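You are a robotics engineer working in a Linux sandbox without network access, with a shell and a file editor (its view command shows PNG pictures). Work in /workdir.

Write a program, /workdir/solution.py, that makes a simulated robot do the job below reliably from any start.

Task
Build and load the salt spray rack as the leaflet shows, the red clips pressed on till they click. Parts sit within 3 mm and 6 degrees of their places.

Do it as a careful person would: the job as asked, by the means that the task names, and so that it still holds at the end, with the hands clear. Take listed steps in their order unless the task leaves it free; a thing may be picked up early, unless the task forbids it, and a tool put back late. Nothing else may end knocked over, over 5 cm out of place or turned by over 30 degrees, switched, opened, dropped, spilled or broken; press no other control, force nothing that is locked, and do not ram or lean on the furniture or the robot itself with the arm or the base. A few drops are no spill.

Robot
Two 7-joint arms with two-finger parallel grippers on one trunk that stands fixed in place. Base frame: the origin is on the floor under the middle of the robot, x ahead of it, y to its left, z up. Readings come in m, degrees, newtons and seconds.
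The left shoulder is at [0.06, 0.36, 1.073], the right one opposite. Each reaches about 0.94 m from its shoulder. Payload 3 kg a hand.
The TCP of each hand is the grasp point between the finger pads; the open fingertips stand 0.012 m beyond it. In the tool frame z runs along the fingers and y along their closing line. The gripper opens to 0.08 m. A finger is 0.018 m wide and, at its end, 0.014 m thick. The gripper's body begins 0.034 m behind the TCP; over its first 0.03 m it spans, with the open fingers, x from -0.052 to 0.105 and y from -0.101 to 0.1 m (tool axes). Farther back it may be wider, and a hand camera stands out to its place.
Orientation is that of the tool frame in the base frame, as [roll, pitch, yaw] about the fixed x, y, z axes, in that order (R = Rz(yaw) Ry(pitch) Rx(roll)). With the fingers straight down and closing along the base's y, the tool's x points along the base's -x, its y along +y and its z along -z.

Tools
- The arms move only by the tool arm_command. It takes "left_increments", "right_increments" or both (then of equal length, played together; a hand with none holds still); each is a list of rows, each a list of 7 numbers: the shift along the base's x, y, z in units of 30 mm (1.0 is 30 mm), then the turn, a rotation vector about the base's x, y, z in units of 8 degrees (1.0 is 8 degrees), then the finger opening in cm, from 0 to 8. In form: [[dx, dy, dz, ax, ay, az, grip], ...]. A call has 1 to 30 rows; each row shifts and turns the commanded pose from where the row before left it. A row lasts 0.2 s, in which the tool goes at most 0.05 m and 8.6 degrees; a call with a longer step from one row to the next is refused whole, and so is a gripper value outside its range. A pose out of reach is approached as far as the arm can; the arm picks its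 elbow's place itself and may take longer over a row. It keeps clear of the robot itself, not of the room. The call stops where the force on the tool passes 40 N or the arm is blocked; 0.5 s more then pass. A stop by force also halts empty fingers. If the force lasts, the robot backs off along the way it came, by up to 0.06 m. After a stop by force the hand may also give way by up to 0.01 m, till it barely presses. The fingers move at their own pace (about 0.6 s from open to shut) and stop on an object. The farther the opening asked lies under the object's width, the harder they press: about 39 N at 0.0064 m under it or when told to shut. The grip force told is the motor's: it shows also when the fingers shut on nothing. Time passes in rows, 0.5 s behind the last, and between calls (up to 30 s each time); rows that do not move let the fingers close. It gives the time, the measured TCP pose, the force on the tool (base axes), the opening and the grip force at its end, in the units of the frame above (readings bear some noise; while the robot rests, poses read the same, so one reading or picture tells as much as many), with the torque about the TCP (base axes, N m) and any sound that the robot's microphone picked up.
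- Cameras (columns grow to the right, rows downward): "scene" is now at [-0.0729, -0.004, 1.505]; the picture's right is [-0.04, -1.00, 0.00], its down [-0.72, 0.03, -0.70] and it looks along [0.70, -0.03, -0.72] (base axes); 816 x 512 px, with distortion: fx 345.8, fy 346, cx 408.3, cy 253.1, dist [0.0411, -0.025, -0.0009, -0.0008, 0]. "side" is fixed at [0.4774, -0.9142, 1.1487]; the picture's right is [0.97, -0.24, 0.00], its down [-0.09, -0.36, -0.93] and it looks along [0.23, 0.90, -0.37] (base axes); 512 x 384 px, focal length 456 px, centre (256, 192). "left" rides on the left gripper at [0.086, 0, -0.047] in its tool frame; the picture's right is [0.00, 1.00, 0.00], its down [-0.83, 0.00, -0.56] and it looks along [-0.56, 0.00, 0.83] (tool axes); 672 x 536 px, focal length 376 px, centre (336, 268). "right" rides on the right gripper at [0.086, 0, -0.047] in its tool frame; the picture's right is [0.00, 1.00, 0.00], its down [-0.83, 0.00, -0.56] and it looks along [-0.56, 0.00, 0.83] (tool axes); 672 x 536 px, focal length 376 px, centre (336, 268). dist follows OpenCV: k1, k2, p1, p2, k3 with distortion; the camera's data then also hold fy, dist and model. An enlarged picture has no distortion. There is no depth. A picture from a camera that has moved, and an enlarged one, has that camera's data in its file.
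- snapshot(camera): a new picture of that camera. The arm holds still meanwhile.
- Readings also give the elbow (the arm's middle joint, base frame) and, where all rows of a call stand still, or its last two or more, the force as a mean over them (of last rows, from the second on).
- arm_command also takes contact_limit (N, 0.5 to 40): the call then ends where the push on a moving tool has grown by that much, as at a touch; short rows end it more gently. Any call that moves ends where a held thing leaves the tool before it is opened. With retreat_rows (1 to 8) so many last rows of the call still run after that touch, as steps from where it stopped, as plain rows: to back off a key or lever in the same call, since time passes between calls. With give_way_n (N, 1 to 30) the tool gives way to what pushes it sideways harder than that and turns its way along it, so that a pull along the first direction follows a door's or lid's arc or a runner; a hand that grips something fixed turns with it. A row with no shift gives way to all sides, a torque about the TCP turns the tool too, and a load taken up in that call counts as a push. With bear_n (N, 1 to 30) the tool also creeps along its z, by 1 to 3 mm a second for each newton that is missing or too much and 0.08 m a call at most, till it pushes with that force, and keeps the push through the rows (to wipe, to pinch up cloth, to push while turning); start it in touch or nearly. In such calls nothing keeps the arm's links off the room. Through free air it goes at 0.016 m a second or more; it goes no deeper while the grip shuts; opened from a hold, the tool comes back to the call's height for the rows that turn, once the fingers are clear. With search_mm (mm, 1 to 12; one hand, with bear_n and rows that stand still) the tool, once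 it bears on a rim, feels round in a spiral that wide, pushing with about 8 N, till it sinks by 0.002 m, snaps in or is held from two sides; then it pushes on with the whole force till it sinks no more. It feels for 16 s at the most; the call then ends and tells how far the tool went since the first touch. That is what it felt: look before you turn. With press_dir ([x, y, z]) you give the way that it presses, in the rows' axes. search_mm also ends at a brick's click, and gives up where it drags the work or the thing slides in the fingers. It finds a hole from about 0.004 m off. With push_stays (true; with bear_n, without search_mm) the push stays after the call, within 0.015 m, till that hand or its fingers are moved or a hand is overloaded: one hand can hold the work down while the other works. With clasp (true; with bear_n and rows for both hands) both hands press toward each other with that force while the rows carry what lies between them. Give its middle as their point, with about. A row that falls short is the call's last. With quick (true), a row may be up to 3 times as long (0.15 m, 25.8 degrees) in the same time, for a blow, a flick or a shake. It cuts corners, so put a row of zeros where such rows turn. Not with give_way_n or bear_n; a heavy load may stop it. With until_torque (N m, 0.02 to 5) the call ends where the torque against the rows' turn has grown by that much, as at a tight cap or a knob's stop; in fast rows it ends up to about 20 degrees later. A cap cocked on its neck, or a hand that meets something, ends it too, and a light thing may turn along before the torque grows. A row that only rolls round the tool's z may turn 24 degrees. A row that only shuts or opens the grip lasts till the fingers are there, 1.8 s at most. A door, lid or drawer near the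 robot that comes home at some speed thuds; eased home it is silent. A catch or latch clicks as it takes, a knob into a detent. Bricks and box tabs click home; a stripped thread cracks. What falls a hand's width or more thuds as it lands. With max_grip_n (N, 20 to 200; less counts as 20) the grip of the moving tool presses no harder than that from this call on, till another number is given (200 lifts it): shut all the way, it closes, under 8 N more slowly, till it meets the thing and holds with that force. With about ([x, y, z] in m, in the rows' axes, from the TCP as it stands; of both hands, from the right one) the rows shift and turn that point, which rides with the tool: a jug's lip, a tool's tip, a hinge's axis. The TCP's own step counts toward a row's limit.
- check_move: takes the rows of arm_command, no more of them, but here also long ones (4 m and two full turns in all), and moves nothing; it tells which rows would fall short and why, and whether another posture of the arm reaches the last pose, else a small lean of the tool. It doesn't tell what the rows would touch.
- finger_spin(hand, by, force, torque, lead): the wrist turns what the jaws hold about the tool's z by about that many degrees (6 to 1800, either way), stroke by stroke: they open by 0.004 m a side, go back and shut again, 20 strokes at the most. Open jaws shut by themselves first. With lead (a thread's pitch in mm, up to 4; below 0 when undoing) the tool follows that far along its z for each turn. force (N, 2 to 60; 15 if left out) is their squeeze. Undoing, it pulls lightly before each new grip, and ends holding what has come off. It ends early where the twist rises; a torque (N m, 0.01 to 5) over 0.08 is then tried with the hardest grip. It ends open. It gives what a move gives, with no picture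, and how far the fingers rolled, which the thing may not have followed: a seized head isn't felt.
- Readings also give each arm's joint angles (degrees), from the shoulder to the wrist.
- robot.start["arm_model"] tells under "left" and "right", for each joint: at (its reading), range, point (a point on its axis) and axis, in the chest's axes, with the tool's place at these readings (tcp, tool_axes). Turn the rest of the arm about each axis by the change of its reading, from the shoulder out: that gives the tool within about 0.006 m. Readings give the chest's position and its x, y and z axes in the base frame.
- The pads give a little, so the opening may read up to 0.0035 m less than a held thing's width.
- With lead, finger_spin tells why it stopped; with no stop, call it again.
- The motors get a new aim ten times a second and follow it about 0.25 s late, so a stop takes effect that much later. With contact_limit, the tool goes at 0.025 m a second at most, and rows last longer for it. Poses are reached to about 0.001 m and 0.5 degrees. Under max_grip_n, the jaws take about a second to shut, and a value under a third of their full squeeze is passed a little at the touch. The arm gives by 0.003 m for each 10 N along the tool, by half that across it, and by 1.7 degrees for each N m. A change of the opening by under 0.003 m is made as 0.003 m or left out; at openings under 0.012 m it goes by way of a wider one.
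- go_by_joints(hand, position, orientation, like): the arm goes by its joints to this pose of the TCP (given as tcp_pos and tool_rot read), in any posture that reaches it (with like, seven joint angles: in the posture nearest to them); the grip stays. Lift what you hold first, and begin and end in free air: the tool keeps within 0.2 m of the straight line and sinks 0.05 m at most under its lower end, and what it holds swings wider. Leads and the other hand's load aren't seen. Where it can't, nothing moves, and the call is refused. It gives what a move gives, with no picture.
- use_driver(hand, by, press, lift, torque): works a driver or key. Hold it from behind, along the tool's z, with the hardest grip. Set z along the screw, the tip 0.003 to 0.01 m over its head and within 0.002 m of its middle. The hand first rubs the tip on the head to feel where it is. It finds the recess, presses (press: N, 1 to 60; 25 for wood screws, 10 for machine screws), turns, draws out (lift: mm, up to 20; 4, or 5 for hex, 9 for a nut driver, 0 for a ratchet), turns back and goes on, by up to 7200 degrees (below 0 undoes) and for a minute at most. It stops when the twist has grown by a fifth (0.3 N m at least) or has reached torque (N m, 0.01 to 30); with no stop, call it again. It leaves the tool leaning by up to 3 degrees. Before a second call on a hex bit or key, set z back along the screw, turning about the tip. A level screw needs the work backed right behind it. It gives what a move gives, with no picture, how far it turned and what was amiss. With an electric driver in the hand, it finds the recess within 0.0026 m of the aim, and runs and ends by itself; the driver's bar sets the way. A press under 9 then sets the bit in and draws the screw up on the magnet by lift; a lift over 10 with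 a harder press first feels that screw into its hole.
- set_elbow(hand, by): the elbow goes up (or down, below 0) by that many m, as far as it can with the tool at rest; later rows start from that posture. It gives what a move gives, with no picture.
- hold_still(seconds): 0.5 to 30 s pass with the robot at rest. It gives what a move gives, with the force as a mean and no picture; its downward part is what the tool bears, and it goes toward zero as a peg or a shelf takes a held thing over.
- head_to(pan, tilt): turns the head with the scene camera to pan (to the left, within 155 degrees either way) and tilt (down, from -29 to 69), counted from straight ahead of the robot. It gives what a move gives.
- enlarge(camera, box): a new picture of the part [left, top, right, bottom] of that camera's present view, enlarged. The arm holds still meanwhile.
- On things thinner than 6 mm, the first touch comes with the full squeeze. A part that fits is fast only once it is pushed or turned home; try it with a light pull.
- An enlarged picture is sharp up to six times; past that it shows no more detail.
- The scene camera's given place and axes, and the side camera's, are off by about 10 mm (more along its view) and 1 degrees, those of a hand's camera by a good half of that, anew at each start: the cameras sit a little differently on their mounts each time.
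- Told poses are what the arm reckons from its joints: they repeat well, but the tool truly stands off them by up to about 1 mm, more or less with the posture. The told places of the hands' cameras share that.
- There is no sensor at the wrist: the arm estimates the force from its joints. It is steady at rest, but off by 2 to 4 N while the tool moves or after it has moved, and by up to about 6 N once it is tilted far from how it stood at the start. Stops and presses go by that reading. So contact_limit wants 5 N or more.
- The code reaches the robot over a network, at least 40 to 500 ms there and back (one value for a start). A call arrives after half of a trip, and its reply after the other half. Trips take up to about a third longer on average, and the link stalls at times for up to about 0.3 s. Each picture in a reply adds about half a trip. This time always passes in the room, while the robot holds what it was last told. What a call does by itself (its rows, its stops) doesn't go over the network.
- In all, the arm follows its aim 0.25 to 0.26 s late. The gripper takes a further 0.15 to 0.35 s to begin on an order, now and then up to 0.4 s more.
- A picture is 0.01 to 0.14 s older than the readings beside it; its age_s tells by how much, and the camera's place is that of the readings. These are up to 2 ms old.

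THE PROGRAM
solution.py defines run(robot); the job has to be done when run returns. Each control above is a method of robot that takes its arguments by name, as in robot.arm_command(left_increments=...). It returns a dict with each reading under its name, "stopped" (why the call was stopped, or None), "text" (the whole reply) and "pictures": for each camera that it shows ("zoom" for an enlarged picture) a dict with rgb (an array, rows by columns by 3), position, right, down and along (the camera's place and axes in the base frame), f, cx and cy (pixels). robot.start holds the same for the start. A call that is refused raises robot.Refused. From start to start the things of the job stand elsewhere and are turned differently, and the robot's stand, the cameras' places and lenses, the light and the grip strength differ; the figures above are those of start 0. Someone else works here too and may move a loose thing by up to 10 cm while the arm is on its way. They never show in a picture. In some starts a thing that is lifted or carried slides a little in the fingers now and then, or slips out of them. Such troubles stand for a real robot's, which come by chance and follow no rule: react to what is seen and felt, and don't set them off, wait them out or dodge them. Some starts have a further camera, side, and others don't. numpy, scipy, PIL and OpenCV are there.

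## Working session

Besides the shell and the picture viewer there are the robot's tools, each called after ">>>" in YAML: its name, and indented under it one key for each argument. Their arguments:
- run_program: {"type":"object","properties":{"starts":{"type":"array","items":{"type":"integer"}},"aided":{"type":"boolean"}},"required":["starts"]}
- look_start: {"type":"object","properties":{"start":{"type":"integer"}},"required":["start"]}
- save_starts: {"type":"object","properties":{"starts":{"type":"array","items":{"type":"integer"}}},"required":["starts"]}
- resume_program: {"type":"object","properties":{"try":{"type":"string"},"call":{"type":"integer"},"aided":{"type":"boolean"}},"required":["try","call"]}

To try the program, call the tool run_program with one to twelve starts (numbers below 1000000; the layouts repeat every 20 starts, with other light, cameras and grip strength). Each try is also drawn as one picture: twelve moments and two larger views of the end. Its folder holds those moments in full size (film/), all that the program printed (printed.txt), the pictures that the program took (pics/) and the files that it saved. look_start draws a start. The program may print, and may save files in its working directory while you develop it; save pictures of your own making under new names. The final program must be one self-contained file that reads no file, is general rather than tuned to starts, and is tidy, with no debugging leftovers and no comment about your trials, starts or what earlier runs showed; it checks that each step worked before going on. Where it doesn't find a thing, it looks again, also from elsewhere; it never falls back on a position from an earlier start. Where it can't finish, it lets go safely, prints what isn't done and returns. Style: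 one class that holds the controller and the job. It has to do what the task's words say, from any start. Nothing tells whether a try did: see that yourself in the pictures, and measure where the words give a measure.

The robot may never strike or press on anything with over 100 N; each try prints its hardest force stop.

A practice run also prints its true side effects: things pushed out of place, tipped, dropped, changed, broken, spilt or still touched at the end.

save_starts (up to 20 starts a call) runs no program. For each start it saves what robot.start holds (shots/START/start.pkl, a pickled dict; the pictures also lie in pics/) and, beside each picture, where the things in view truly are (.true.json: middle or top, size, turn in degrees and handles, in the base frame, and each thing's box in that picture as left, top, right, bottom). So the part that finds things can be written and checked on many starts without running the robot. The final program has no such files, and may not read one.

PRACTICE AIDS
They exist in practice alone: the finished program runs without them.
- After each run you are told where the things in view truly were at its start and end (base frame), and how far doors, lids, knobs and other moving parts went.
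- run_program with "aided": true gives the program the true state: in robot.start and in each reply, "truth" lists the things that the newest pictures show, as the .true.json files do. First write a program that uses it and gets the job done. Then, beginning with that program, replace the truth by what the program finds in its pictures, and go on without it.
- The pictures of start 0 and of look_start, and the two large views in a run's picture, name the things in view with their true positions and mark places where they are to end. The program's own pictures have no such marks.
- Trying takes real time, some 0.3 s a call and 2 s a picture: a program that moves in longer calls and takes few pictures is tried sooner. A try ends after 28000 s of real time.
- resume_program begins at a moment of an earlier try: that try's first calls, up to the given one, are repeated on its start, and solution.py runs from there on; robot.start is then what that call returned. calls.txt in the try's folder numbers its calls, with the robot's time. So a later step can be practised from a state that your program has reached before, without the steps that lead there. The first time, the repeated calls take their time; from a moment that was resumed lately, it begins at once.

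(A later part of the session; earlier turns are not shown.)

```bash
cd /workdir && ls -la && ls src dev tmp runs && cat src/a_geom.py
```

```text
total 44
drwxr-xr-x  9 agent agent 4096 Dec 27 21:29 .
drwxr-xr-x 22 root  root  4096 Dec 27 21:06 ..
drwxr-xr-x  2 agent agent 4096 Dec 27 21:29 dev
drwxr-xr-x  2 agent agent 4096 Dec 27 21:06 pics
drwxr-xr-x  6 agent agent 4096 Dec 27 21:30 runs
drwxr-xr-x 22 agent agent 4096 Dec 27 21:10 shots
-rw-r--r--  1 agent agent 4069 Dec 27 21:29 solution.py
drwxr-xr-x  2 agent agent 4096 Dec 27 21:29 src
drwxr-xr-x  3 agent agent 4096 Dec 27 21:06 start0
drwxr-xr-x  2 agent agent 4096 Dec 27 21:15 tmp
dev:
ba.py
lib0.py
m1.py
m2.py
m3.py
m4.py
m5.py
mont.py
t1.py
util.py

runs:
002_start1
003_start1
004_start17
005_start17

src:
a_geom.py
b_shapes.py
c_vision.py
d_arm.py

tmp:
a.png
b.png
m0.png
m1.png
mont.py
summ.py
"""Builds and loads the salt spray rack as its leaflet shows.

Every part is known by its shape. The hand cameras find each part and measure its pose by fitting
the shape's edges to the pictures. A planner picks the hand and the grip that can take the part
from where it lies to its place; where no single grip can, it puts the part down in between.
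"""
from itertools import product
from types import SimpleNamespace as Record

import cv2
import numpy as np
from scipy import ndimage
from scipy.spatial import ConvexHull
from scipy.spatial.transform import Rotation

MM = 0.001
DEG = np.pi / 180
X, Y, Z = np.eye(3)
HANDS = ("left", "right")


# ---------------------------------------------------------------------------------------------
# Poses: 4 x 4 matrices, single or stacked
# ---------------------------------------------------------------------------------------------

def pose(at=(0, 0, 0), axes=np.eye(3)):
    at, axes = np.asarray(at, float), np.asarray(axes, float)
    out = np.zeros(np.broadcast_shapes(at.shape[:-1], axes.shape[:-2]) + (4, 4))
    out[..., :3, :3], out[..., :3, 3], out[..., 3, 3] = axes, at, 1
    return out


def turn(axis, degrees):
    """The pose turned about an axis through the origin."""
    return pose(axes=Rotation.from_rotvec(np.multiply.outer(degrees, axis) * DEG).as_matrix())


def inverse(a):
    back = np.swapaxes(a[..., :3, :3], -1, -2)
    return pose(-(back @ a[..., :3, 3:])[..., 0], back)


def carry(a, points):
    """Points of a pose's own frame, in the outer frame."""
    points = np.asarray(points, float)
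    shift = a[..., :3, 3] if points.ndim == 1 else a[..., None, :3, 3]
    return points @ np.swapaxes(a[..., :3, :3], -1, -2) + shift


def nudged(a, step):
    """A pose shifted by step[:3] and turned about its origin by step[3:], in the outer axes."""
    return pose(a[:3, 3] + step[:3], Rotation.from_rotvec(step[3:]).as_matrix() @ a[:3, :3])


def between(a, b):
    """The step that nudges pose a into pose b."""
    spin = Rotation.from_matrix(b[..., :3, :3] @ np.swapaxes(a[..., :3, :3], -1, -2)).as_rotvec()
    return np.concatenate([b[..., :3, 3] - a[..., :3, 3], spin], -1)


def norm(v):
    return np.linalg.norm(v, axis=-1)


def unit(v):
    return v / np.maximum(norm(v), 1e-12)[..., None]


# ---------------------------------------------------------------------------------------------
# Shapes: unions of convex pieces, given in mm
# ---------------------------------------------------------------------------------------------

def box(x, y, z):
    """Corners of a box; each side is a (low, high) pair, or one size about zero."""
    sides = [(-s / 2, s / 2) if np.isscalar(s) else s for s in (x, y, z)]
    return np.array(list(product(*sides)), float)


def lathe(profile, sides=32, at=(0, 0)):
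    """Corners of a body turned about z from (radius, z) pairs."""
    a = (np.arange(sides) + 0.0) * 2 * np.pi / sides
    return np.array([(at[0] + r * c, at[1] + r * s, z) for r, z in profile
                     for c, s in zip(np.cos(a), np.sin(a))])


def outline(corners, facing):
    """A closed line drawn on a face: the rim of a hole or of a label."""
    corners = np.asarray(corners, float) * MM
    return [(a, b, facing, facing) for a, b in zip(corners, np.roll(corners, -1, 0))]


def convex_piece(corners):
    points = np.asarray(corners, float) * MM
    hull = ConvexHull(points)
    edges = []
    for i, face in enumerate(hull.simplices):
        for k, j in enumerate(hull.neighbors[i]):
            n1, n2 = hull.equations[i, :3], hull.equations[j, :3]
            if i < j and n1 @ n2 < 0.9999:
                edges.append((*points[np.delete(face, k)], n1, n2))
    planes = np.unique(hull.equations.round(7), axis=0)
    return Record(normals=planes[:, :3], offsets=planes[:, 3], edges=edges, faces=points[hull.simplices],
                  low=points.min(0), high=points.max(0))


def depth_outside(pieces, points, reach):
    """How far points lie outside some convex pieces (below zero: inside), up to reach."""
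    out = np.full(len(points), reach)
    for piece in pieces:
        near = np.flatnonzero(((points > piece.low - reach) & (points < piece.high + reach)).all(1))
        out[near] = np.minimum(out[near], (points[near] @ piece.normals.T + piece.offsets).max(1))
    return out


def shape(solids, lines=(), step=2):
    """A shape with its convex pieces, points along its edges and points on its skin."""
    pieces = [convex_piece(s) for s in solids]
    rows = []
    for a, b, n1, n2 in [e for p in pieces for e in p.edges] + list(lines):
        count = max(1, round(norm(b - a) / (step * MM)))
        rows += [(a + (b - a) * (i + 0.5) / count, unit(b - a), n1, n2) for i in range(count)]
    at, along, n1, n2 = np.array(rows).transpose(1, 0, 2)
    bend = (n1 * n2).sum(1)
    across = unit(n1 - bend[:, None] * n2), unit(n2 - bend[:, None] * n1)
    probes = n1 - across[1], n2 - across[0], n1 + across[1], n2 + across[0]
    bare = np.all([depth_outside(pieces, at + 0.1 * MM * p, MM) > 0 for p in probes], 0)
    edges = Record(at=at[bare], along=along[bare], n1=n1[bare], n2=n2[bare],
                   sharp=((bend < 0.85) | (bend > 0.99995))[bare])

    faces = np.concatenate([p.faces for p in pieces])
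    area = norm(np.cross(faces[:, 1] - faces[:, 0], faces[:, 2] - faces[:, 0])) / 2
    random = np.random.default_rng(0)
    chosen = random.choice(len(faces), 600, p=area / area.sum())
    skin = np.einsum("nk,nkd->nd", random.dirichlet((1, 1, 1), len(chosen)), faces[chosen])
    skin = skin[depth_outside(pieces, skin, MM) > -0.01 * MM]
    corners = np.concatenate(solids) * MM
    return Record(pieces=pieces, edges=edges, skin=skin, corners=corners[ConvexHull(corners).vertices],
                  low=corners.min(0), high=corners.max(0))


def gaps(points, things, reach):
    """How far each point stays from the nearest of some things, up to reach."""
    flat = points.reshape(-1, 3)
    out = np.full(len(flat), reach)
    for thing in things:
        ends = carry(thing.pose, thing.shape.corners)
        near = np.flatnonzero(((flat > ends.min(0) - reach) & (flat < ends.max(0) + reach)).all(1))
        if len(near):
            local = carry(inverse(thing.pose), flat[near])
            out[near] = np.minimum(out[near], depth_outside(thing.shape.pieces, local, reach))
    return out.reshape(points.shape[:-1])


def hidden(points, eye, things, grow):
    """Which points have one of the things, grown a little, between them and the eye."""
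    out = np.zeros(len(points), bool)
    for thing in things:
        back = inverse(thing.pose)
        local, origin = carry(back, points), carry(back, eye)
        rays = unit(local - origin)
        for piece in thing.shape.pieces:
            middle = (piece.low + piece.high) / 2 - origin
            radius = norm(piece.high - piece.low) / 2 + 2 * abs(grow)
            near = np.flatnonzero(~out & (middle @ middle - (rays @ middle) ** 2 < radius ** 2))
            if len(near):
                a = local[near] @ piece.normals.T + piece.offsets - grow
                b = piece.normals @ origin + piece.offsets - grow
                t = a / np.where(a == b, 1e-12, a - b)
                enter, leave = np.where(a >= b, t, 0).max(1), np.where(a < b, t, 1).min(1)
                out[near] = enter < leave
    return out
```

```bash
cd /workdir && cat src/b_shapes.py src/c_vision.py src/d_arm.py
```

```text
# ---------------------------------------------------------------------------------------------
# The things of the job. Each part's origin is its lowest point on its axis when it is in place.
# ---------------------------------------------------------------------------------------------

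def socket(length, width, depth, wall, lead, where):
    """The four walls of a slot that runs along x; their tops slope down to both sides."""
    section = [(0, 0), (0, depth), (lead, depth + lead), (wall - lead, depth + lead), (wall, depth), (wall, 0)]
    walls = []
    for s in (-1, 1):
        walls.append([(e * (length / 2 + wall), s * (width / 2 + d), z) for d, z in section for e in (-1, 1)])
        walls.append([(s * (length / 2 + d), e * (width / 2 + lead), z) for d, z in section for e in (-1, 1)])
    return [carry(where, np.array(w) * MM) / MM for w in walls]


def flat_rectangle(x, y, z):
    return [(x[0], y[0], z), (x[1], y[0], z), (x[1], y[1], z), (x[0], y[1], z)]


def at_mm(x, y, z):
    return pose(np.array([x, y, z]) * MM)


PLATE = 14
CHEEK_SEATS = [at_mm(28, y, PLATE) for y in (85, -85)]
PANEL_SEAT = at_mm(-70, -55, PLATE) @ turn(Y, 20)
COLLECTOR_SEAT = at_mm(-60, 70, PLATE)
NOTCH, HOLE_PITCH = 26, 50

BASE = shape([box(180, 230, (0, PLATE)), lathe([(20.5, PLATE), (20.5, PLATE + 15)], at=(-60, 70))]
             + [w for seat in CHEEK_SEATS for w in socket(90.8, 8.8, 15, 7.2, 2, seat)]
             + socket(50.8, 2.6, 19, 4.6, 1.3, PANEL_SEAT @ turn(Z, 90)),
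             outline(lathe([(16.5, PLATE + 15)], at=(-60, 70)), Z)
             + [line for y in (-50, 0, 50)
                for line in outline(flat_rectangle((-32, -20), (y - 20, y + 20), PLATE + 1), Z)], step=4)

FRAME_BOARD = shape([box(260, 220, (0, 8))]
                    + [box((-117, -13), (y - 11, y + 11), (8, 21)) for y in (20, 85)]
                    + [box((x - 5, x + 5), (-100, -30), (8, 22)) for x in (-100, -40)]
                    + [box((22, 126), (y - 5, y + 5), (8, 18)) for y in (-55, 55)], step=4)

HOLDERS = [(x, y) for x in (-95, -35) for y in (-70, 0, 70)] + [(90, 0)]
SPECIMEN_BOARD = shape([box(260, 220, (0, 8)), box((28, 42), (-100, -36), (8, 24))]
                       + [lathe([(14, 8), (14, 32)], 20, at) for at in HOLDERS],
                       [line for at in HOLDERS for line in outline(lathe([(6.2, 32)], 12, at), Z)], step=4)


def upright_slab(section, thickness):
    return np.array([(x, y, z) for x, z in section for y in (-thickness / 2, thickness / 2)])


CHEEK = shape([box(90, 8, (0, 63)),
               upright_slab([(-17.5, 0), (17.5, 0), (17.5, 73), (15.5, 75), (-15.5, 75), (-17.5, 73)], 8)]
              + [upright_slab([(34.5 * s, 0), (45 * s, 0), (45 * s, 75), (36.5 * s, 75), (34.5 * s, 73)], 8)
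                 for s in (-1, 1)])

BAR = shape([box(26, 160, (0, 12)), box(16, 200, (0, 12)), box(26, (90, 100), (0, 12)), box(26, (-100, -90), (0, 12))],
            [line for y in (-HOLE_PITCH, 0, HOLE_PITCH) for z, facing in ((12, Z), (0, -Z))
             for line in outline(lathe([(6.7, z)], 18, (0, y)), facing)])

CLIP = shape([box(85.6, 15.6, (9.2, 19.8)), box(22, (4.3, 7.8), (0, 10)), box(22, (-7.8, -4.3), (0, 10))], step=1.5)

BOLT = shape([lathe([(4.8, 0), (5.9, 1.5), (5.9, 46)], 24), lathe([(10.39, 45), (10.39, 51.6), (9.4, 52.5)], 6)],
             step=1.5)

PANEL = shape([box(2, 50, (0, 70))])

COLLECTOR = shape([lathe([(16, 0), (16, 60)])], outline(lathe([(13, 60)]), Z))

FUNNEL = shape([lathe([(5, 0), (5, 26)], 24), lathe([(5, 25), (28, 53), (28, 63)])], outline(lathe([(26.5, 63)]), Z))

# The gripper in its tool frame. A finger is given for a shut gripper, on the side of +y.
FINGER = shape([box(18, (0, 14.5), (-6, 12)),
                np.r_[box(18, (8, 16), (-6, -6)), box(21, (11, 27), (-36, -21))]], step=4)
PALM = shape([box(43, 205, (-105, -34)), box((-52, -20), 36, (-84, -42)), box((72, 112), 32, (-86, -45)),
              np.r_[box((20, 20), 12, (-98, -84)), box((80, 80), 12, (-78, -64))],
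              lathe([(46, -295), (46, -100)], 12), box(110, 175, (-148, -105))], step=10)
CAMERA = pose((0.086, 0, -0.047), Rotation.from_matrix([[0, -0.827, -0.562], [1, 0, 0], [0, -0.562, 0.827]]).as_matrix())
DOWN = turn(Y, 180)


def finger_poses(opening):
    return [turn(Z, a) @ pose(Y * opening / 2) for a in (0, 180)]


# ---------------------------------------------------------------------------------------------
# Pictures: fitting the edges of a shape
# ---------------------------------------------------------------------------------------------

def make_view(picture, fingers=()):
    """A picture with its camera's pose and the strength of its edges in every direction."""
    axes = np.array([picture["right"], picture["down"], picture["along"]]).T
    told = pose(picture["position"], Rotation.from_matrix(axes).as_matrix())
    rgb = cv2.GaussianBlur(picture["rgb"].astype(np.float32), (0, 0), 1.0)
    light = np.log(rgb + 40)
    gx, gy = (cv2.Sobel(light, cv2.CV_32F, *d, scale=1 / 8) for d in ((1, 0), (0, 1)))
    slant = np.dstack([(gx * gx - gy * gy).sum(2), 2 * (gx * gy).sum(2)])
    grain = np.sqrt(np.percentile(norm(slant[::3, ::3]), 40))
    return Record(rgb=rgb, slant=slant, faint=max(0.008, 3 * grain), told=told, camera=told,
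                  f=picture["f"], centre=np.array([picture["cx"], picture["cy"]]) - 0.5,
                  size=np.array(rgb.shape[1::-1]), fingers=list(fingers))


def project(view, points):
    """Pixels and depths of points."""
    local = (points - view.camera[:3, 3]) @ view.camera[:3, :3]
    depth = np.maximum(local[..., 2], 0.01)
    return local[..., :2] / depth[..., None] * view.f + view.centre, depth


def in_frame(view, pixels, border=3):
    return ((pixels > border) & (pixels < view.size - 1 - border)).all(-1)


def sample(image, pixels):
    """Values of an image at a two-dimensional array of pixels; zero outside."""
    return cv2.remap(image, pixels.astype(np.float32), None, cv2.INTER_LINEAR)


def seen_edges(view, form, where, others=()):
    """The points on the edges of a shape that a view shows, with their normals in the picture."""
    edges, eye = form.edges, view.camera[:3, 3]
    sight = unit(carry(inverse(where), eye) - edges.at)
    c1, c2 = (sight * edges.n1).sum(1), (sight * edges.n2).sum(1)
    rim = c1 * c2 < 0
    keep = np.flatnonzero((rim | edges.sharp & (np.maximum(c1, c2) > 0.15))
                          & (np.abs((sight * edges.along).sum(1)) < 0.95))
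    points = carry(where, edges.at[keep])
    show = in_frame(view, project(view, points)[0])
    show &= ~hidden(points, eye, [Record(shape=form, pose=where)], -0.03 * MM)
    show &= ~hidden(points, eye, others, 0.3 * MM) & ~hidden(points, eye, view.fingers, 1.2 * MM)
    keep, points = keep[show], points[show]
    pixels, depth = project(view, points)
    along = unit(project(view, points + 0.1 * MM * edges.along[keep] @ where[:3, :3].T)[0] - pixels)
    return Record(at=edges.at[keep], pixels=pixels, normal=along[:, ::-1] * (1, -1),
                  scale=view.f / depth, rim=rim[keep])


def find_edges(view, seen, reach):
    """For each point, the strongest edges across it within reach: offsets in pixels, and trust."""
    span = int(np.clip(reach * seen.scale.mean(), 4, 90))
    steps = np.arange(-span, span + 1)
    nx, ny = seen.normal.T[:, :, None]
    line = seen.pixels[:, None] + steps[:, None] * seen.normal[:, None]
    side = (seen.normal[:, ::-1] * (1, -1))[:, None]
    slant = np.mean([sample(view.slant, line + k * side) for k in (-2, 0, 2)], 0)
    power = np.sqrt(np.maximum(slant[..., 0] * (nx * nx - ny * ny) + slant[..., 1] * 2 * nx * ny, 0))
    before, here, after = power[:, :-2], power[:, 1:-1], power[:, 2:]
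    peaks = np.where((here >= before) & (here > after) & (here > view.faint), here, 0)
    best = np.argsort(-peaks, 1)[:, :5]
    before, here, after, peaks = (np.take_along_axis(a, best, 1) for a in (before, here, after, peaks))
    offsets = steps[1:-1][best] + (after - before) / np.maximum(4 * here - 2 * before - 2 * after, 1e-9)
    return np.where(peaks > 0, offsets, 1e3), peaks / (peaks + 4 * view.faint)


def edge_terms(view, seen, found, where, blur):
    """Residuals of a shape's edge points, their weights, and how they follow a shift of the points."""
    offsets, trust = found
    points = carry(where, seen.at)
    pixels, depth = project(view, points)
    misses = offsets - ((pixels - seen.pixels) * seen.normal).sum(1)[:, None]
    sigma = np.maximum(blur * seen.scale, 0.8)
    votes = trust * np.exp(-0.5 * (misses / sigma[:, None]) ** 2)
    best = votes.argmax(1)[:, None]
    miss, vote = (np.take_along_axis(a, best, 1)[:, 0] for a in (misses, votes))
    pull = np.c_[seen.normal * view.f, -((pixels - view.centre) * seen.normal).sum(1)] / depth[:, None]
    return points, miss, vote / (votes.sum(1) + 0.15) / sigma ** 2, pull @ view.camera[:3, :3].T


def fit(views, form, start, reach, others=(), slack=None, rests=None):
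    """The pose near start at which a shape's edges best meet those of the views.

    slack holds the expected errors of start, as a shift and a turn in start's own axes; rests, if
    given, tells the height of a pose over what bears it. Returns the pose and the share of the
    visible edges that the pictures confirm."""
    slack = np.repeat([2 * reach, 0.3], 3) if slack is None else np.asarray(slack)
    hold = np.kron(np.eye(2), start[:3, :3].T) / slack[:, None]
    where = start
    while True:
        looks = [(v, seen_edges(v, form, where, others)) for v in views]
        looks = [(v, s, find_edges(v, s, reach)) for v, s in looks if len(s.at) > 5]
        if not looks:
            return start, 0.0
        for blur in reach * np.array([0.6, 0.5, 0.4, 0.3, 0.25]):
            matrix, vector = hold.T @ hold, hold.T @ hold @ between(where, start)
            for view, seen, found in looks:
                points, miss, weight, pull = edge_terms(view, seen, found, where, blur)
                slope = np.c_[pull, np.cross(points - where[:3, 3], pull)]
                weight = weight * min(1, 40 / len(weight))
                matrix += slope.T @ (slope * weight[:, None])
                vector += slope.T @ (miss * weight)
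            if rests:
                slope = np.r_[Z, 0, 0, 0] / (0.5 * MM)
                matrix += np.outer(slope, slope)
                vector -= slope * rests(where) / (0.5 * MM)
            where = nudged(where, np.linalg.solve(matrix, vector))
        if reach < 1.5 * MM:
            return where, support(views, form, where, others)
        reach *= 0.55


def support(views, form, where, others=()):
    """The share of a shape's visible edges that have an edge of the picture right beside them."""
    hits, count = 0, 0
    for view in views:
        seen = seen_edges(view, form, where, others)
        if len(seen.at) > 5:
            offsets, _ = find_edges(view, seen, 1.5 * MM)
            weight = np.where(seen.rim, 1, 0.4)
            hits += weight @ (np.abs(offsets).min(1) < np.maximum(0.7 * MM * seen.scale, 1.2))
            count += weight.sum()
    return hits / (count + 10)


def fit_mount(views, form, start, mount):
    """How a hand's camera truly sits (against its told pose), from views of one level shape."""
    hold = np.diag(1 / np.r_[0.05, 0.05, 0.01, 1e-4, 1e-4, 0.3, [6 * MM] * 3, [0.7 * DEG] * 3] ** 2)
    where = start
    for reach in MM * np.array([12, 8, 5, 3, 2, 1.3, 1]):
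        for view in views:
            view.camera = view.told @ mount
        looks = [(v, seen_edges(v, form, where)) for v in views]
        looks = [(v, s, find_edges(v, s, reach)) for v, s in looks if len(s.at) > 5]
        for blur in reach * np.array([0.6, 0.5, 0.4, 0.3, 0.25]):
            matrix, vector = hold.copy(), hold @ np.r_[between(where, start), between(mount, np.eye(4))]
            for view, seen, found in looks:
                view.camera = view.told @ mount
                points, miss, weight, pull = edge_terms(view, seen, found, where, blur)
                axes = view.told[:3, :3]
                slope = np.c_[pull, np.cross(points - where[:3, 3], pull),
                              -pull @ axes, -np.cross(points - view.camera[:3, 3], pull) @ axes]
                weight = weight * min(1, 40 / len(weight))
                matrix += slope.T @ (slope * weight[:, None])
                vector += slope.T @ (miss * weight)
            step = np.linalg.solve(matrix, vector)
            where, mount = nudged(where, step[:6]), nudged(mount, step[6:])
    for view in views:
        view.camera = view.told @ mount
    return mount, where


# ---------------------------------------------------------------------------------------------
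# The arms' joints
# ---------------------------------------------------------------------------------------------

def make_arm(model, chest):
    axes = unit(np.array(model["axis"]) @ chest[:3, :3].T)
    tool = chest @ pose(model["tcp"], Rotation.from_matrix(np.array(model["tool_axes"]).T).as_matrix())
    low, high = np.array(model["range"]).T * DEG
    return Record(axes=axes, points=carry(chest, model["point"]), tool=tool, low=low, high=high,
                  at=np.array(model["at"]) * DEG, twist_sign=-np.sign(axes[6] @ tool[:3, 2]))


def forward(arm, joints):
    """Tool poses, and the points and axes of the joints, for a stack of joint angles."""
    spin, shift = np.tile(np.eye(3), (len(joints), 1, 1)), np.zeros((len(joints), 3))
    points, axes = [], []
    for axis, point, angle in zip(arm.axes, arm.points, (joints - arm.at).T[:, :, None, None]):
        points.append(spin @ point + shift)
        axes.append(spin @ axis)
        k = np.cross(np.eye(3), axis)
        spin = spin @ (np.eye(3) + np.sin(angle) * k + (1 - np.cos(angle)) * (k @ k))
        shift = points[-1] - spin @ point
    return pose(shift, spin) @ arm.tool, np.stack(points, 1), np.stack(axes, 1)


def solve_arm(arm, tools):
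    """Joint angles with the elbow up for a stack of tool poses, and how strained each posture is
    (infinite where the pose is out of reach)."""
    easy = np.array([0, 25, 0, 100, 0, 55, 0]) * DEG
    care = np.array([0, 0, 0.5, 0, 0.15, 0, 0])
    middle = (arm.low[6] + arm.high[6]) / 2
    joints = np.tile(easy, (len(tools), 1))
    joints[:, 6] = arm.twist_sign * lean_and_twist(tools)[1]
    low = np.r_[arm.low[:3], 27 * DEG, arm.low[4:6], -99]
    high = np.r_[arm.high[:6], 99]
    for i in range(16):
        now, points, axes = forward(arm, joints)
        error = between(now, tools) * [1, 1, 1, 0.3, 0.3, 0.3]
        slope = np.concatenate([np.cross(axes, now[:, None, :3, 3] - points), 0.3 * axes], 2)
        drift = care * (easy - joints) * (i < 11)
        square = np.swapaxes(slope, 1, 2) @ slope + np.eye(6) * (0.002 if i < 5 else 0.0001)
        rest = error - np.einsum("nj,njk->nk", drift, slope)
        step = drift + (slope @ np.linalg.solve(square, rest[..., None]))[..., 0]
        joints = np.clip(joints + step / np.maximum(1, np.abs(step).max(1) / 0.5)[:, None], low, high)
    joints[:, 6] = (joints[:, 6] - middle + np.pi) % (2 * np.pi) + middle - np.pi
    room = np.minimum(joints - arm.low, arm.high - joints) / DEG
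    elbow, wrist = joints[:, 3] / DEG, joints[:, 5] / DEG
    strain = (np.maximum(0, 30 - room.min(1)) / 15) ** 2 + (np.maximum(0, 60 - elbow) / 15) ** 2 \
        + (np.maximum(0, wrist - 110) / 20) ** 2 + (joints[:, 2] / DEG / 40) ** 2 + (joints[:, 4] / DEG / 70) ** 2
    return joints, np.where((norm(error) < MM) & (room.min(1) > 6) & (elbow > 33) & (wrist < 150), strain, np.inf)


def lean_and_twist(tools):
    """A tool's orientation as a turn about the vertical, followed by a lean from straight down."""
    fingers = tools[..., :3, 2]
    lean = unit(np.cross(-Z, fingers)) * np.arccos(np.clip(-fingers[..., 2:], -1, 1))
    level = Rotation.from_rotvec(-lean).as_matrix() @ tools[..., :3, :3]
    return lean, np.arctan2(-level[..., 1, 0], -level[..., 0, 0])


def tool_pose(at, lean, twist):
    return pose(at, Rotation.from_rotvec(lean).as_matrix()) @ turn(Z, twist / DEG) @ DOWN
```

```bash
cd /workdir && cat dev/util.py dev/mont.py dev/lib0.py dev/m3.py dev/t1.py tmp/summ.py
```

```text
import json, cv2, numpy as np, glob, os, sys
def build(names=None):
    src=''.join(open(f).read() for f in sorted(glob.glob('/workdir/src/*.py')) if names is None or os.path.basename(f)[0] in names)
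    return src
def loadpic(f):
    j=json.load(open(f[:-4]+'.json')); j['rgb']=cv2.imread(f)[...,::-1].copy(); return j
def draw(S,view,things,scale=1,col=(0,255,0),others=()):
    im=np.clip(view.raw if hasattr(view,'raw') else view.rgb,0,255).astype(np.uint8)[...,::-1].copy()
    im=cv2.resize(im,None,fx=scale,fy=scale,interpolation=cv2.INTER_CUBIC)
    for form,where in things:
        s=S['seen_edges'](view,form,where,others)
        for p in s.pixels: cv2.circle(im,tuple(np.round(((p+0.5)*scale-0.5)*16).astype(int)),12,col,-1,cv2.LINE_AA,4)
    return im
def ortho(S,view,where,ex,ey,o,w,h,res=0.2,grid=10):
    """rectified picture of a plane of a shape's frame; mm"""
    xs=np.arange(-w/2,w/2,res)+res/2; ys=np.arange(-h/2,h/2,res)+res/2
    P=(np.array(o)+xs[None,:,None]*np.array(ex)+ys[:,None,None]*np.array(ey))/1000
    uv,_=S['project'](view,S['carry'](where,P.reshape(-1,3)))
    im=cv2.remap(np.ascontiguousarray(view.raw),uv.reshape(len(ys),len(xs),2).astype(np.float32),None,cv2.INTER_CUBIC)[...,::-1].copy()
    ov=im.copy(); ox=np.dot(o,ex); oy=np.dot(o,ey); sx=np.sum(ex); sy=np.sum(ey)
    if grid:
      for g in np.arange(-400,401,grid):
        u=int(round((g-ox+w/2)/res-0.5)); v=int(round((g-oy+h/2)/res-0.5))
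        cv2.line(ov,(u,0),(u,im.shape[0]),(255,255,0),1); cv2.line(ov,(0,v),(im.shape[1],v),(255,255,0),1)
        cv2.putText(im,'%g'%(g*sx),(u+2,10),0,0.35,(0,0,255),1); cv2.putText(ov,'%g'%(g*sx),(u+2,10),0,0.35,(0,0,255),1)
        cv2.putText(im,'%g'%(g*sy),(0,v-2),0,0.35,(0,0,255),1); cv2.putText(ov,'%g'%(g*sy),(0,v-2),0,0.35,(0,0,255),1)
    return cv2.addWeighted(im,0.65,ov,0.35,0)
def tile(ims,cols,out,sc=1):
    H=max(i.shape[0] for i in ims); W=max(i.shape[1] for i in ims); T=[]
    for i in ims:
        t=np.zeros((H,W,3),np.uint8); t[:i.shape[0],:i.shape[1]]=i; T.append(t)
    while len(T)%cols: T.append(np.zeros_like(T[0]))
    M=np.vstack([np.hstack(T[i:i+cols]) for i in range(0,len(T),cols)])
    if sc!=1: M=cv2.resize(M,None,fx=sc,fy=sc,interpolation=cv2.INTER_AREA)
    cv2.imwrite(out,M)
def tomo(S,views,where,fn,us,vs,ts,px=None):
    """fn(u,v,t)->points (mm), lines run along t; returns picture of summed edge power and peaks"""
    U,Vv,T=np.meshgrid(us,vs,ts,indexing='xy')
    P=np.stack(fn(U,Vv,T),-1)/1000; P2=np.stack(fn(U,Vv,T+0.01),-1)/1000
    acc=0
    for v in views:
        a,_=S['project'](v,S['carry'](where,P.reshape(-1,3))); b,_=S['project'](v,S['carry'](where,P2.reshape(-1,3)))
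        d=S['unit'](b-a); a=a.reshape(-1,len(ts),2); d=d.reshape(-1,len(ts),2)
        s=np.concatenate([S['sample'](v.slant,a[i:i+30000]) for i in range(0,len(a),30000)]); nx,ny=d[...,1],-d[...,0]
        p=np.sqrt(np.maximum(s[...,0]*(nx*nx-ny*ny)+s[...,1]*2*nx*ny,0)).mean(1).reshape(len(vs),len(us))
        from scipy import ndimage as nd
        acc=acc+np.clip(p/(nd.maximum_filter(p,9)+0.01),0,1)**3
    from scipy import ndimage as nd
    acc=acc/len(views)
    pk=np.argwhere((acc==nd.maximum_filter(acc,7))); pk=sorted(pk,key=lambda q:-acc[tuple(q)])[:14]
    print([(round(us[j],2).item(),round(vs[i],2).item(),round(float(acc[i,j]),2)) for i,j in pk])
    im=cv2.applyColorMap((acc/acc.max()*255).astype(np.uint8)[::-1],cv2.COLORMAP_INFERNO)
    k=px or 500/len(vs); im=cv2.resize(im,None,fx=k,fy=k,interpolation=cv2.INTER_LINEAR)
    for g in range(-200,200,5):
        u=int((g-us[0])/(us[1]-us[0])*k+k/2); w=im.shape[0]-int((g-vs[0])/(vs[1]-vs[0])*k+k/2)
        cv2.putText(im,str(g),(u,12),0,0.4,(255,255,255),1); cv2.line(im,(u,0),(u,20),(255,255,255)); cv2.putText(im,str(g),(0,w-2),0,0.4,(255,255,255),1); cv2.line(im,(0,w),(20,w),(255,255,255))
    return im
import sys, cv2, numpy as np
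# usage: mont.py out cols scale files...
out,cols,sc=sys.argv[1],int(sys.argv[2]),float(sys.argv[3]); fs=sys.argv[4:]
ims=[cv2.imread(f) for f in fs]
H=max(i.shape[0] for i in ims); W=max(i.shape[1] for i in ims)
T=[]
for f,i in zip(fs,ims):
    t=np.zeros((H,W,3),np.uint8); t[:i.shape[0],:i.shape[1]]=i
    t=cv2.resize(t,None,fx=sc,fy=sc,interpolation=cv2.INTER_AREA if sc<1 else cv2.INTER_CUBIC)
    cv2.putText(t,f.split('/')[-1][:-4],(4,16),0,0.55,(0,255,255),1); T.append(t)
while len(T)%cols: T.append(np.zeros_like(T[0]))
cv2.imwrite(out,np.vstack([np.hstack(T[i:i+cols]) for i in range(0,len(T),cols)]))
import numpy as np, cv2, pickle, json
from scipy.spatial.transform import Rotation as Rot
def rpy(r): return Rot.from_euler('xyz', r, degrees=True).as_matrix()
def down(yaw=0, pitch=0):
    """tool down, camera on robot side for yaw 0; pitch>0 swings the fingers towards the camera side"""
    return Rot.from_euler('z',yaw,degrees=True).as_matrix() @ Rot.from_euler('y',pitch,degrees=True).as_matrix() @ np.diag([-1.,1,-1])
class R:
    def __init__(s, robot):
        s.r=robot; s.last=robot.start; s.grip={h:robot.start[h+'_opening']*100 for h in('left','right')}
        s.n=0
    def pose(s,h): return np.array(s.last[h+'_tcp_pos']), rpy(s.last[h+'_tool_rot'])
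    def move(s,h,p,Rm=None,grip=None,step=0.04,**kw):
        p0,R0=s.pose(h)
        if Rm is None: Rm=R0
        if grip is not None: s.grip[h]=min(8,grip)
        d=np.array(p)-p0; rv=Rot.from_matrix(Rm@R0.T).as_rotvec(degrees=True)
        n=int(max(1,np.ceil(np.linalg.norm(d)/step),np.ceil(np.linalg.norm(rv)/8)))
        rows=[list(d/n/0.03)+list(rv/n/8)+[min(8,s.grip[h])]]*n
        for i in range(0,n,30):
            s.last=s.r.arm_command(**{h+'_increments':rows[i:i+30]},**kw)
            if s.last['stopped']: print('STOP',s.last['stopped']); break
        return s.last
    def save(s,name,r,k):
        p=r['pictures'][k]
        cv2.imwrite(name+'.png',p['rgb'][...,::-1])
        json.dump({**{a:(b.tolist() if hasattr(b,'tolist') else b) for a,b in p.items() if a!='rgb'},'truth':r.get('truth'),'read':{a:b for a,b in r.items() if 'tcp' in a or 'rot' in a or 'open' in a}},open(name+'.json','w'))
    def snap(s,h,name):
        r=s.r.snapshot(camera=h); s.save(name,r,h); return r['pictures'][h]
    def zoom(s,h,box,name):
        r=s.r.enlarge(camera=h,box=[int(b) for b in box]); s.save(name,r,'zoom'); return r['pictures']['zoom']
    def campose(s,target,dist,yaw,pitch):
        Rm=down(yaw,pitch); along=Rm@np.array([-0.562,0,0.827])
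        c=np.array(target)-dist*along
        return c-Rm@np.array([0.086,0,-0.047]),Rm
    def look(s,h,target,dist,yaw,pitch,name,z=None):
        p,Rm=s.campose(target,dist,yaw,pitch); s.move(h,p,Rm)
        print(name,np.round(p,3),s.last[h+'_tcp_pos'],s.last[h+'_tool_rot'],s.last[h+'_joint angles'])
        if z: return s.zoom(h,[336-336/z,268-268/z,336+336/z,268+268/z],name)
        return s.snap(h,name)
from util import *
S={}; exec(build('ac'),S); globals().update(S)
M={}
def V(n,run='004_start17',h=None):
    p=loadpic(f'/workdir/runs/{run}/{n}.png'); v=make_view(p); v.raw=p['rgb']
    if h: v.camera=v.told@M[h]
    return v
views=[V(f'b{i}') for i in range(8)]+[V('fing8')]
form=shape([box(180,230,(0,14))],step=4)
M['l'],w=fit_mount(views,form,pose((0.79,0.1,0.74)),np.eye(4))
A=np.arange
board=shape([box(260,220,(0,8))],step=4)
fv=[V(n,h='l') for n in ('fb0','fb1','fb2')]
fb,s=fit(fv,board,pose((0.745,0.38,0.74))@turn(Z,1),8*MM,slack=[.01,.01,.001,1e-4,1e-4,.1]); print(between(np.eye(4),fb),s)
sv=[V(n) for n in ('sb0','sb1','sb2')]
M['r'],sb=fit_mount(sv,board,pose((0.75,-0.16,0.74)),np.eye(4)); print(between(np.eye(4),sb),between(np.eye(4),M['r']),support(sv,board,sb))
if __name__=='__main__':
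  ims=[ortho(S,fv[0],fb,X,-Y,(0,0,20),280,240,0.33),ortho(S,sv[0],sb,X,-Y,(0,0,32),280,240,0.33),ortho(S,fv[2],fb,X,-Y,(0,0,20),280,240,0.33),ortho(S,sv[2],sb,X,-Y,(0,0,32),280,240,0.33)]
  tile(ims,2,'../tmp/a.png')
from util import *
import pickle,time
S={}; exec(build('abcd'),S); globals().update(S)
for s in range(20):
    d=pickle.load(open(f'../shots/{s}/start.pkl','rb')); print(s,[(c,round(p['f']),p['rgb'].shape[:2],'dist' in p) for c,p in d['pictures'].items()], round(d['pictures']['left']['cx'],1))
d=pickle.load(open('../shots/17/start.pkl','rb'))
chest=pose(d['chest position'],np.array(d['chest axes']).T)
arm=make_arm(d['arm_model']['left'],chest); ar=make_arm(d['arm_model']['right'],chest)
def T(p,r): return pose(p,Rotation.from_euler('xyz',r,degrees=True).as_matrix())
L=[([0.7481, 0.1151, 0.924],[-179.8, -19.9, 179.9],[15.9, 64.6, 5.1, 35.8, 1.9, 98.5, 18.8]),([0.7609, 0.1347, 0.8928],[180.0, -5.1, 50.4],[3.1, 45.9, 21.0, 79.8, -23.7, 56.6, -98.5]),([0.6668, 0.283, 0.8698],[-179.9, 14.9, -99.9],[49.0, 34.4, -40.8, 113.8, 10.5, 40.1, 85.4])]
R=[([0.5757, -0.2618, 0.8541],[-179.9, 29.9, -109.7],[-25.3, 19.4, 33.8, 136.5, 50.7, 21.0, -111.4]),([0.5497, -0.1924, 1.1185],[-179.4, 55.5, -89.3],[35.8, -9.0, -31.6, 129.4, 57.0, 67.2, -114.1]),([0.7006, 0.062, 0.8619],[179.9, -10.0, -109.9],[31.5, 64.6, 7.1, 46.0, -12.3, 78.2, -31.7])]
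for a,LL in((arm,L),(ar,R)):
  for p,r,q in LL:
    t=T(p,r); print(np.round(between(forward(a,np.array([q])*DEG)[0][0],t)*1000,1)); j,c=solve_arm(a,t[None]); print(np.round(j/DEG),c,q, np.abs(tool_pose(t[:3,3],*lean_and_twist(t))-t).max())
t0=time.time(); solve_arm(arm,np.tile(t,(5000,1,1))); print(time.time()-t0)
for n in 'BASE FRAME_BOARD SPECIMEN_BOARD CHEEK BAR CLIP BOLT PANEL COLLECTOR FUNNEL FINGER PALM'.split(): print(n,len(S[n].edges.at),S[n].edges.sharp.sum(),len(S[n].skin),end='; ')
import pickle, json, glob, sys
for s in map(int,sys.argv[1:]):
    d=pickle.load(open(f'shots/{s}/start.pkl','rb'))
    print('=== start',s,'L',d['left_tcp_pos'],d['left_tool_rot'],'R',d['right_tcp_pos'],d['right_tool_rot'],'head',d['head pan, tilt'],list(d['pictures']), d['chest position'])
    t=json.load(open(f'shots/{s}/pics/000_scene.true.json'))
    for th in sorted(t['things'],key=lambda t:t['name']):
        print('  %-24s'%th['name'],th['centre'],th['size'],'yaw',th['yaw'],'tilt',th['tilt'],th['foot_top_z'], [k for k in th if k not in('name','centre','size','yaw','tilt','foot_top_z','box')])
```

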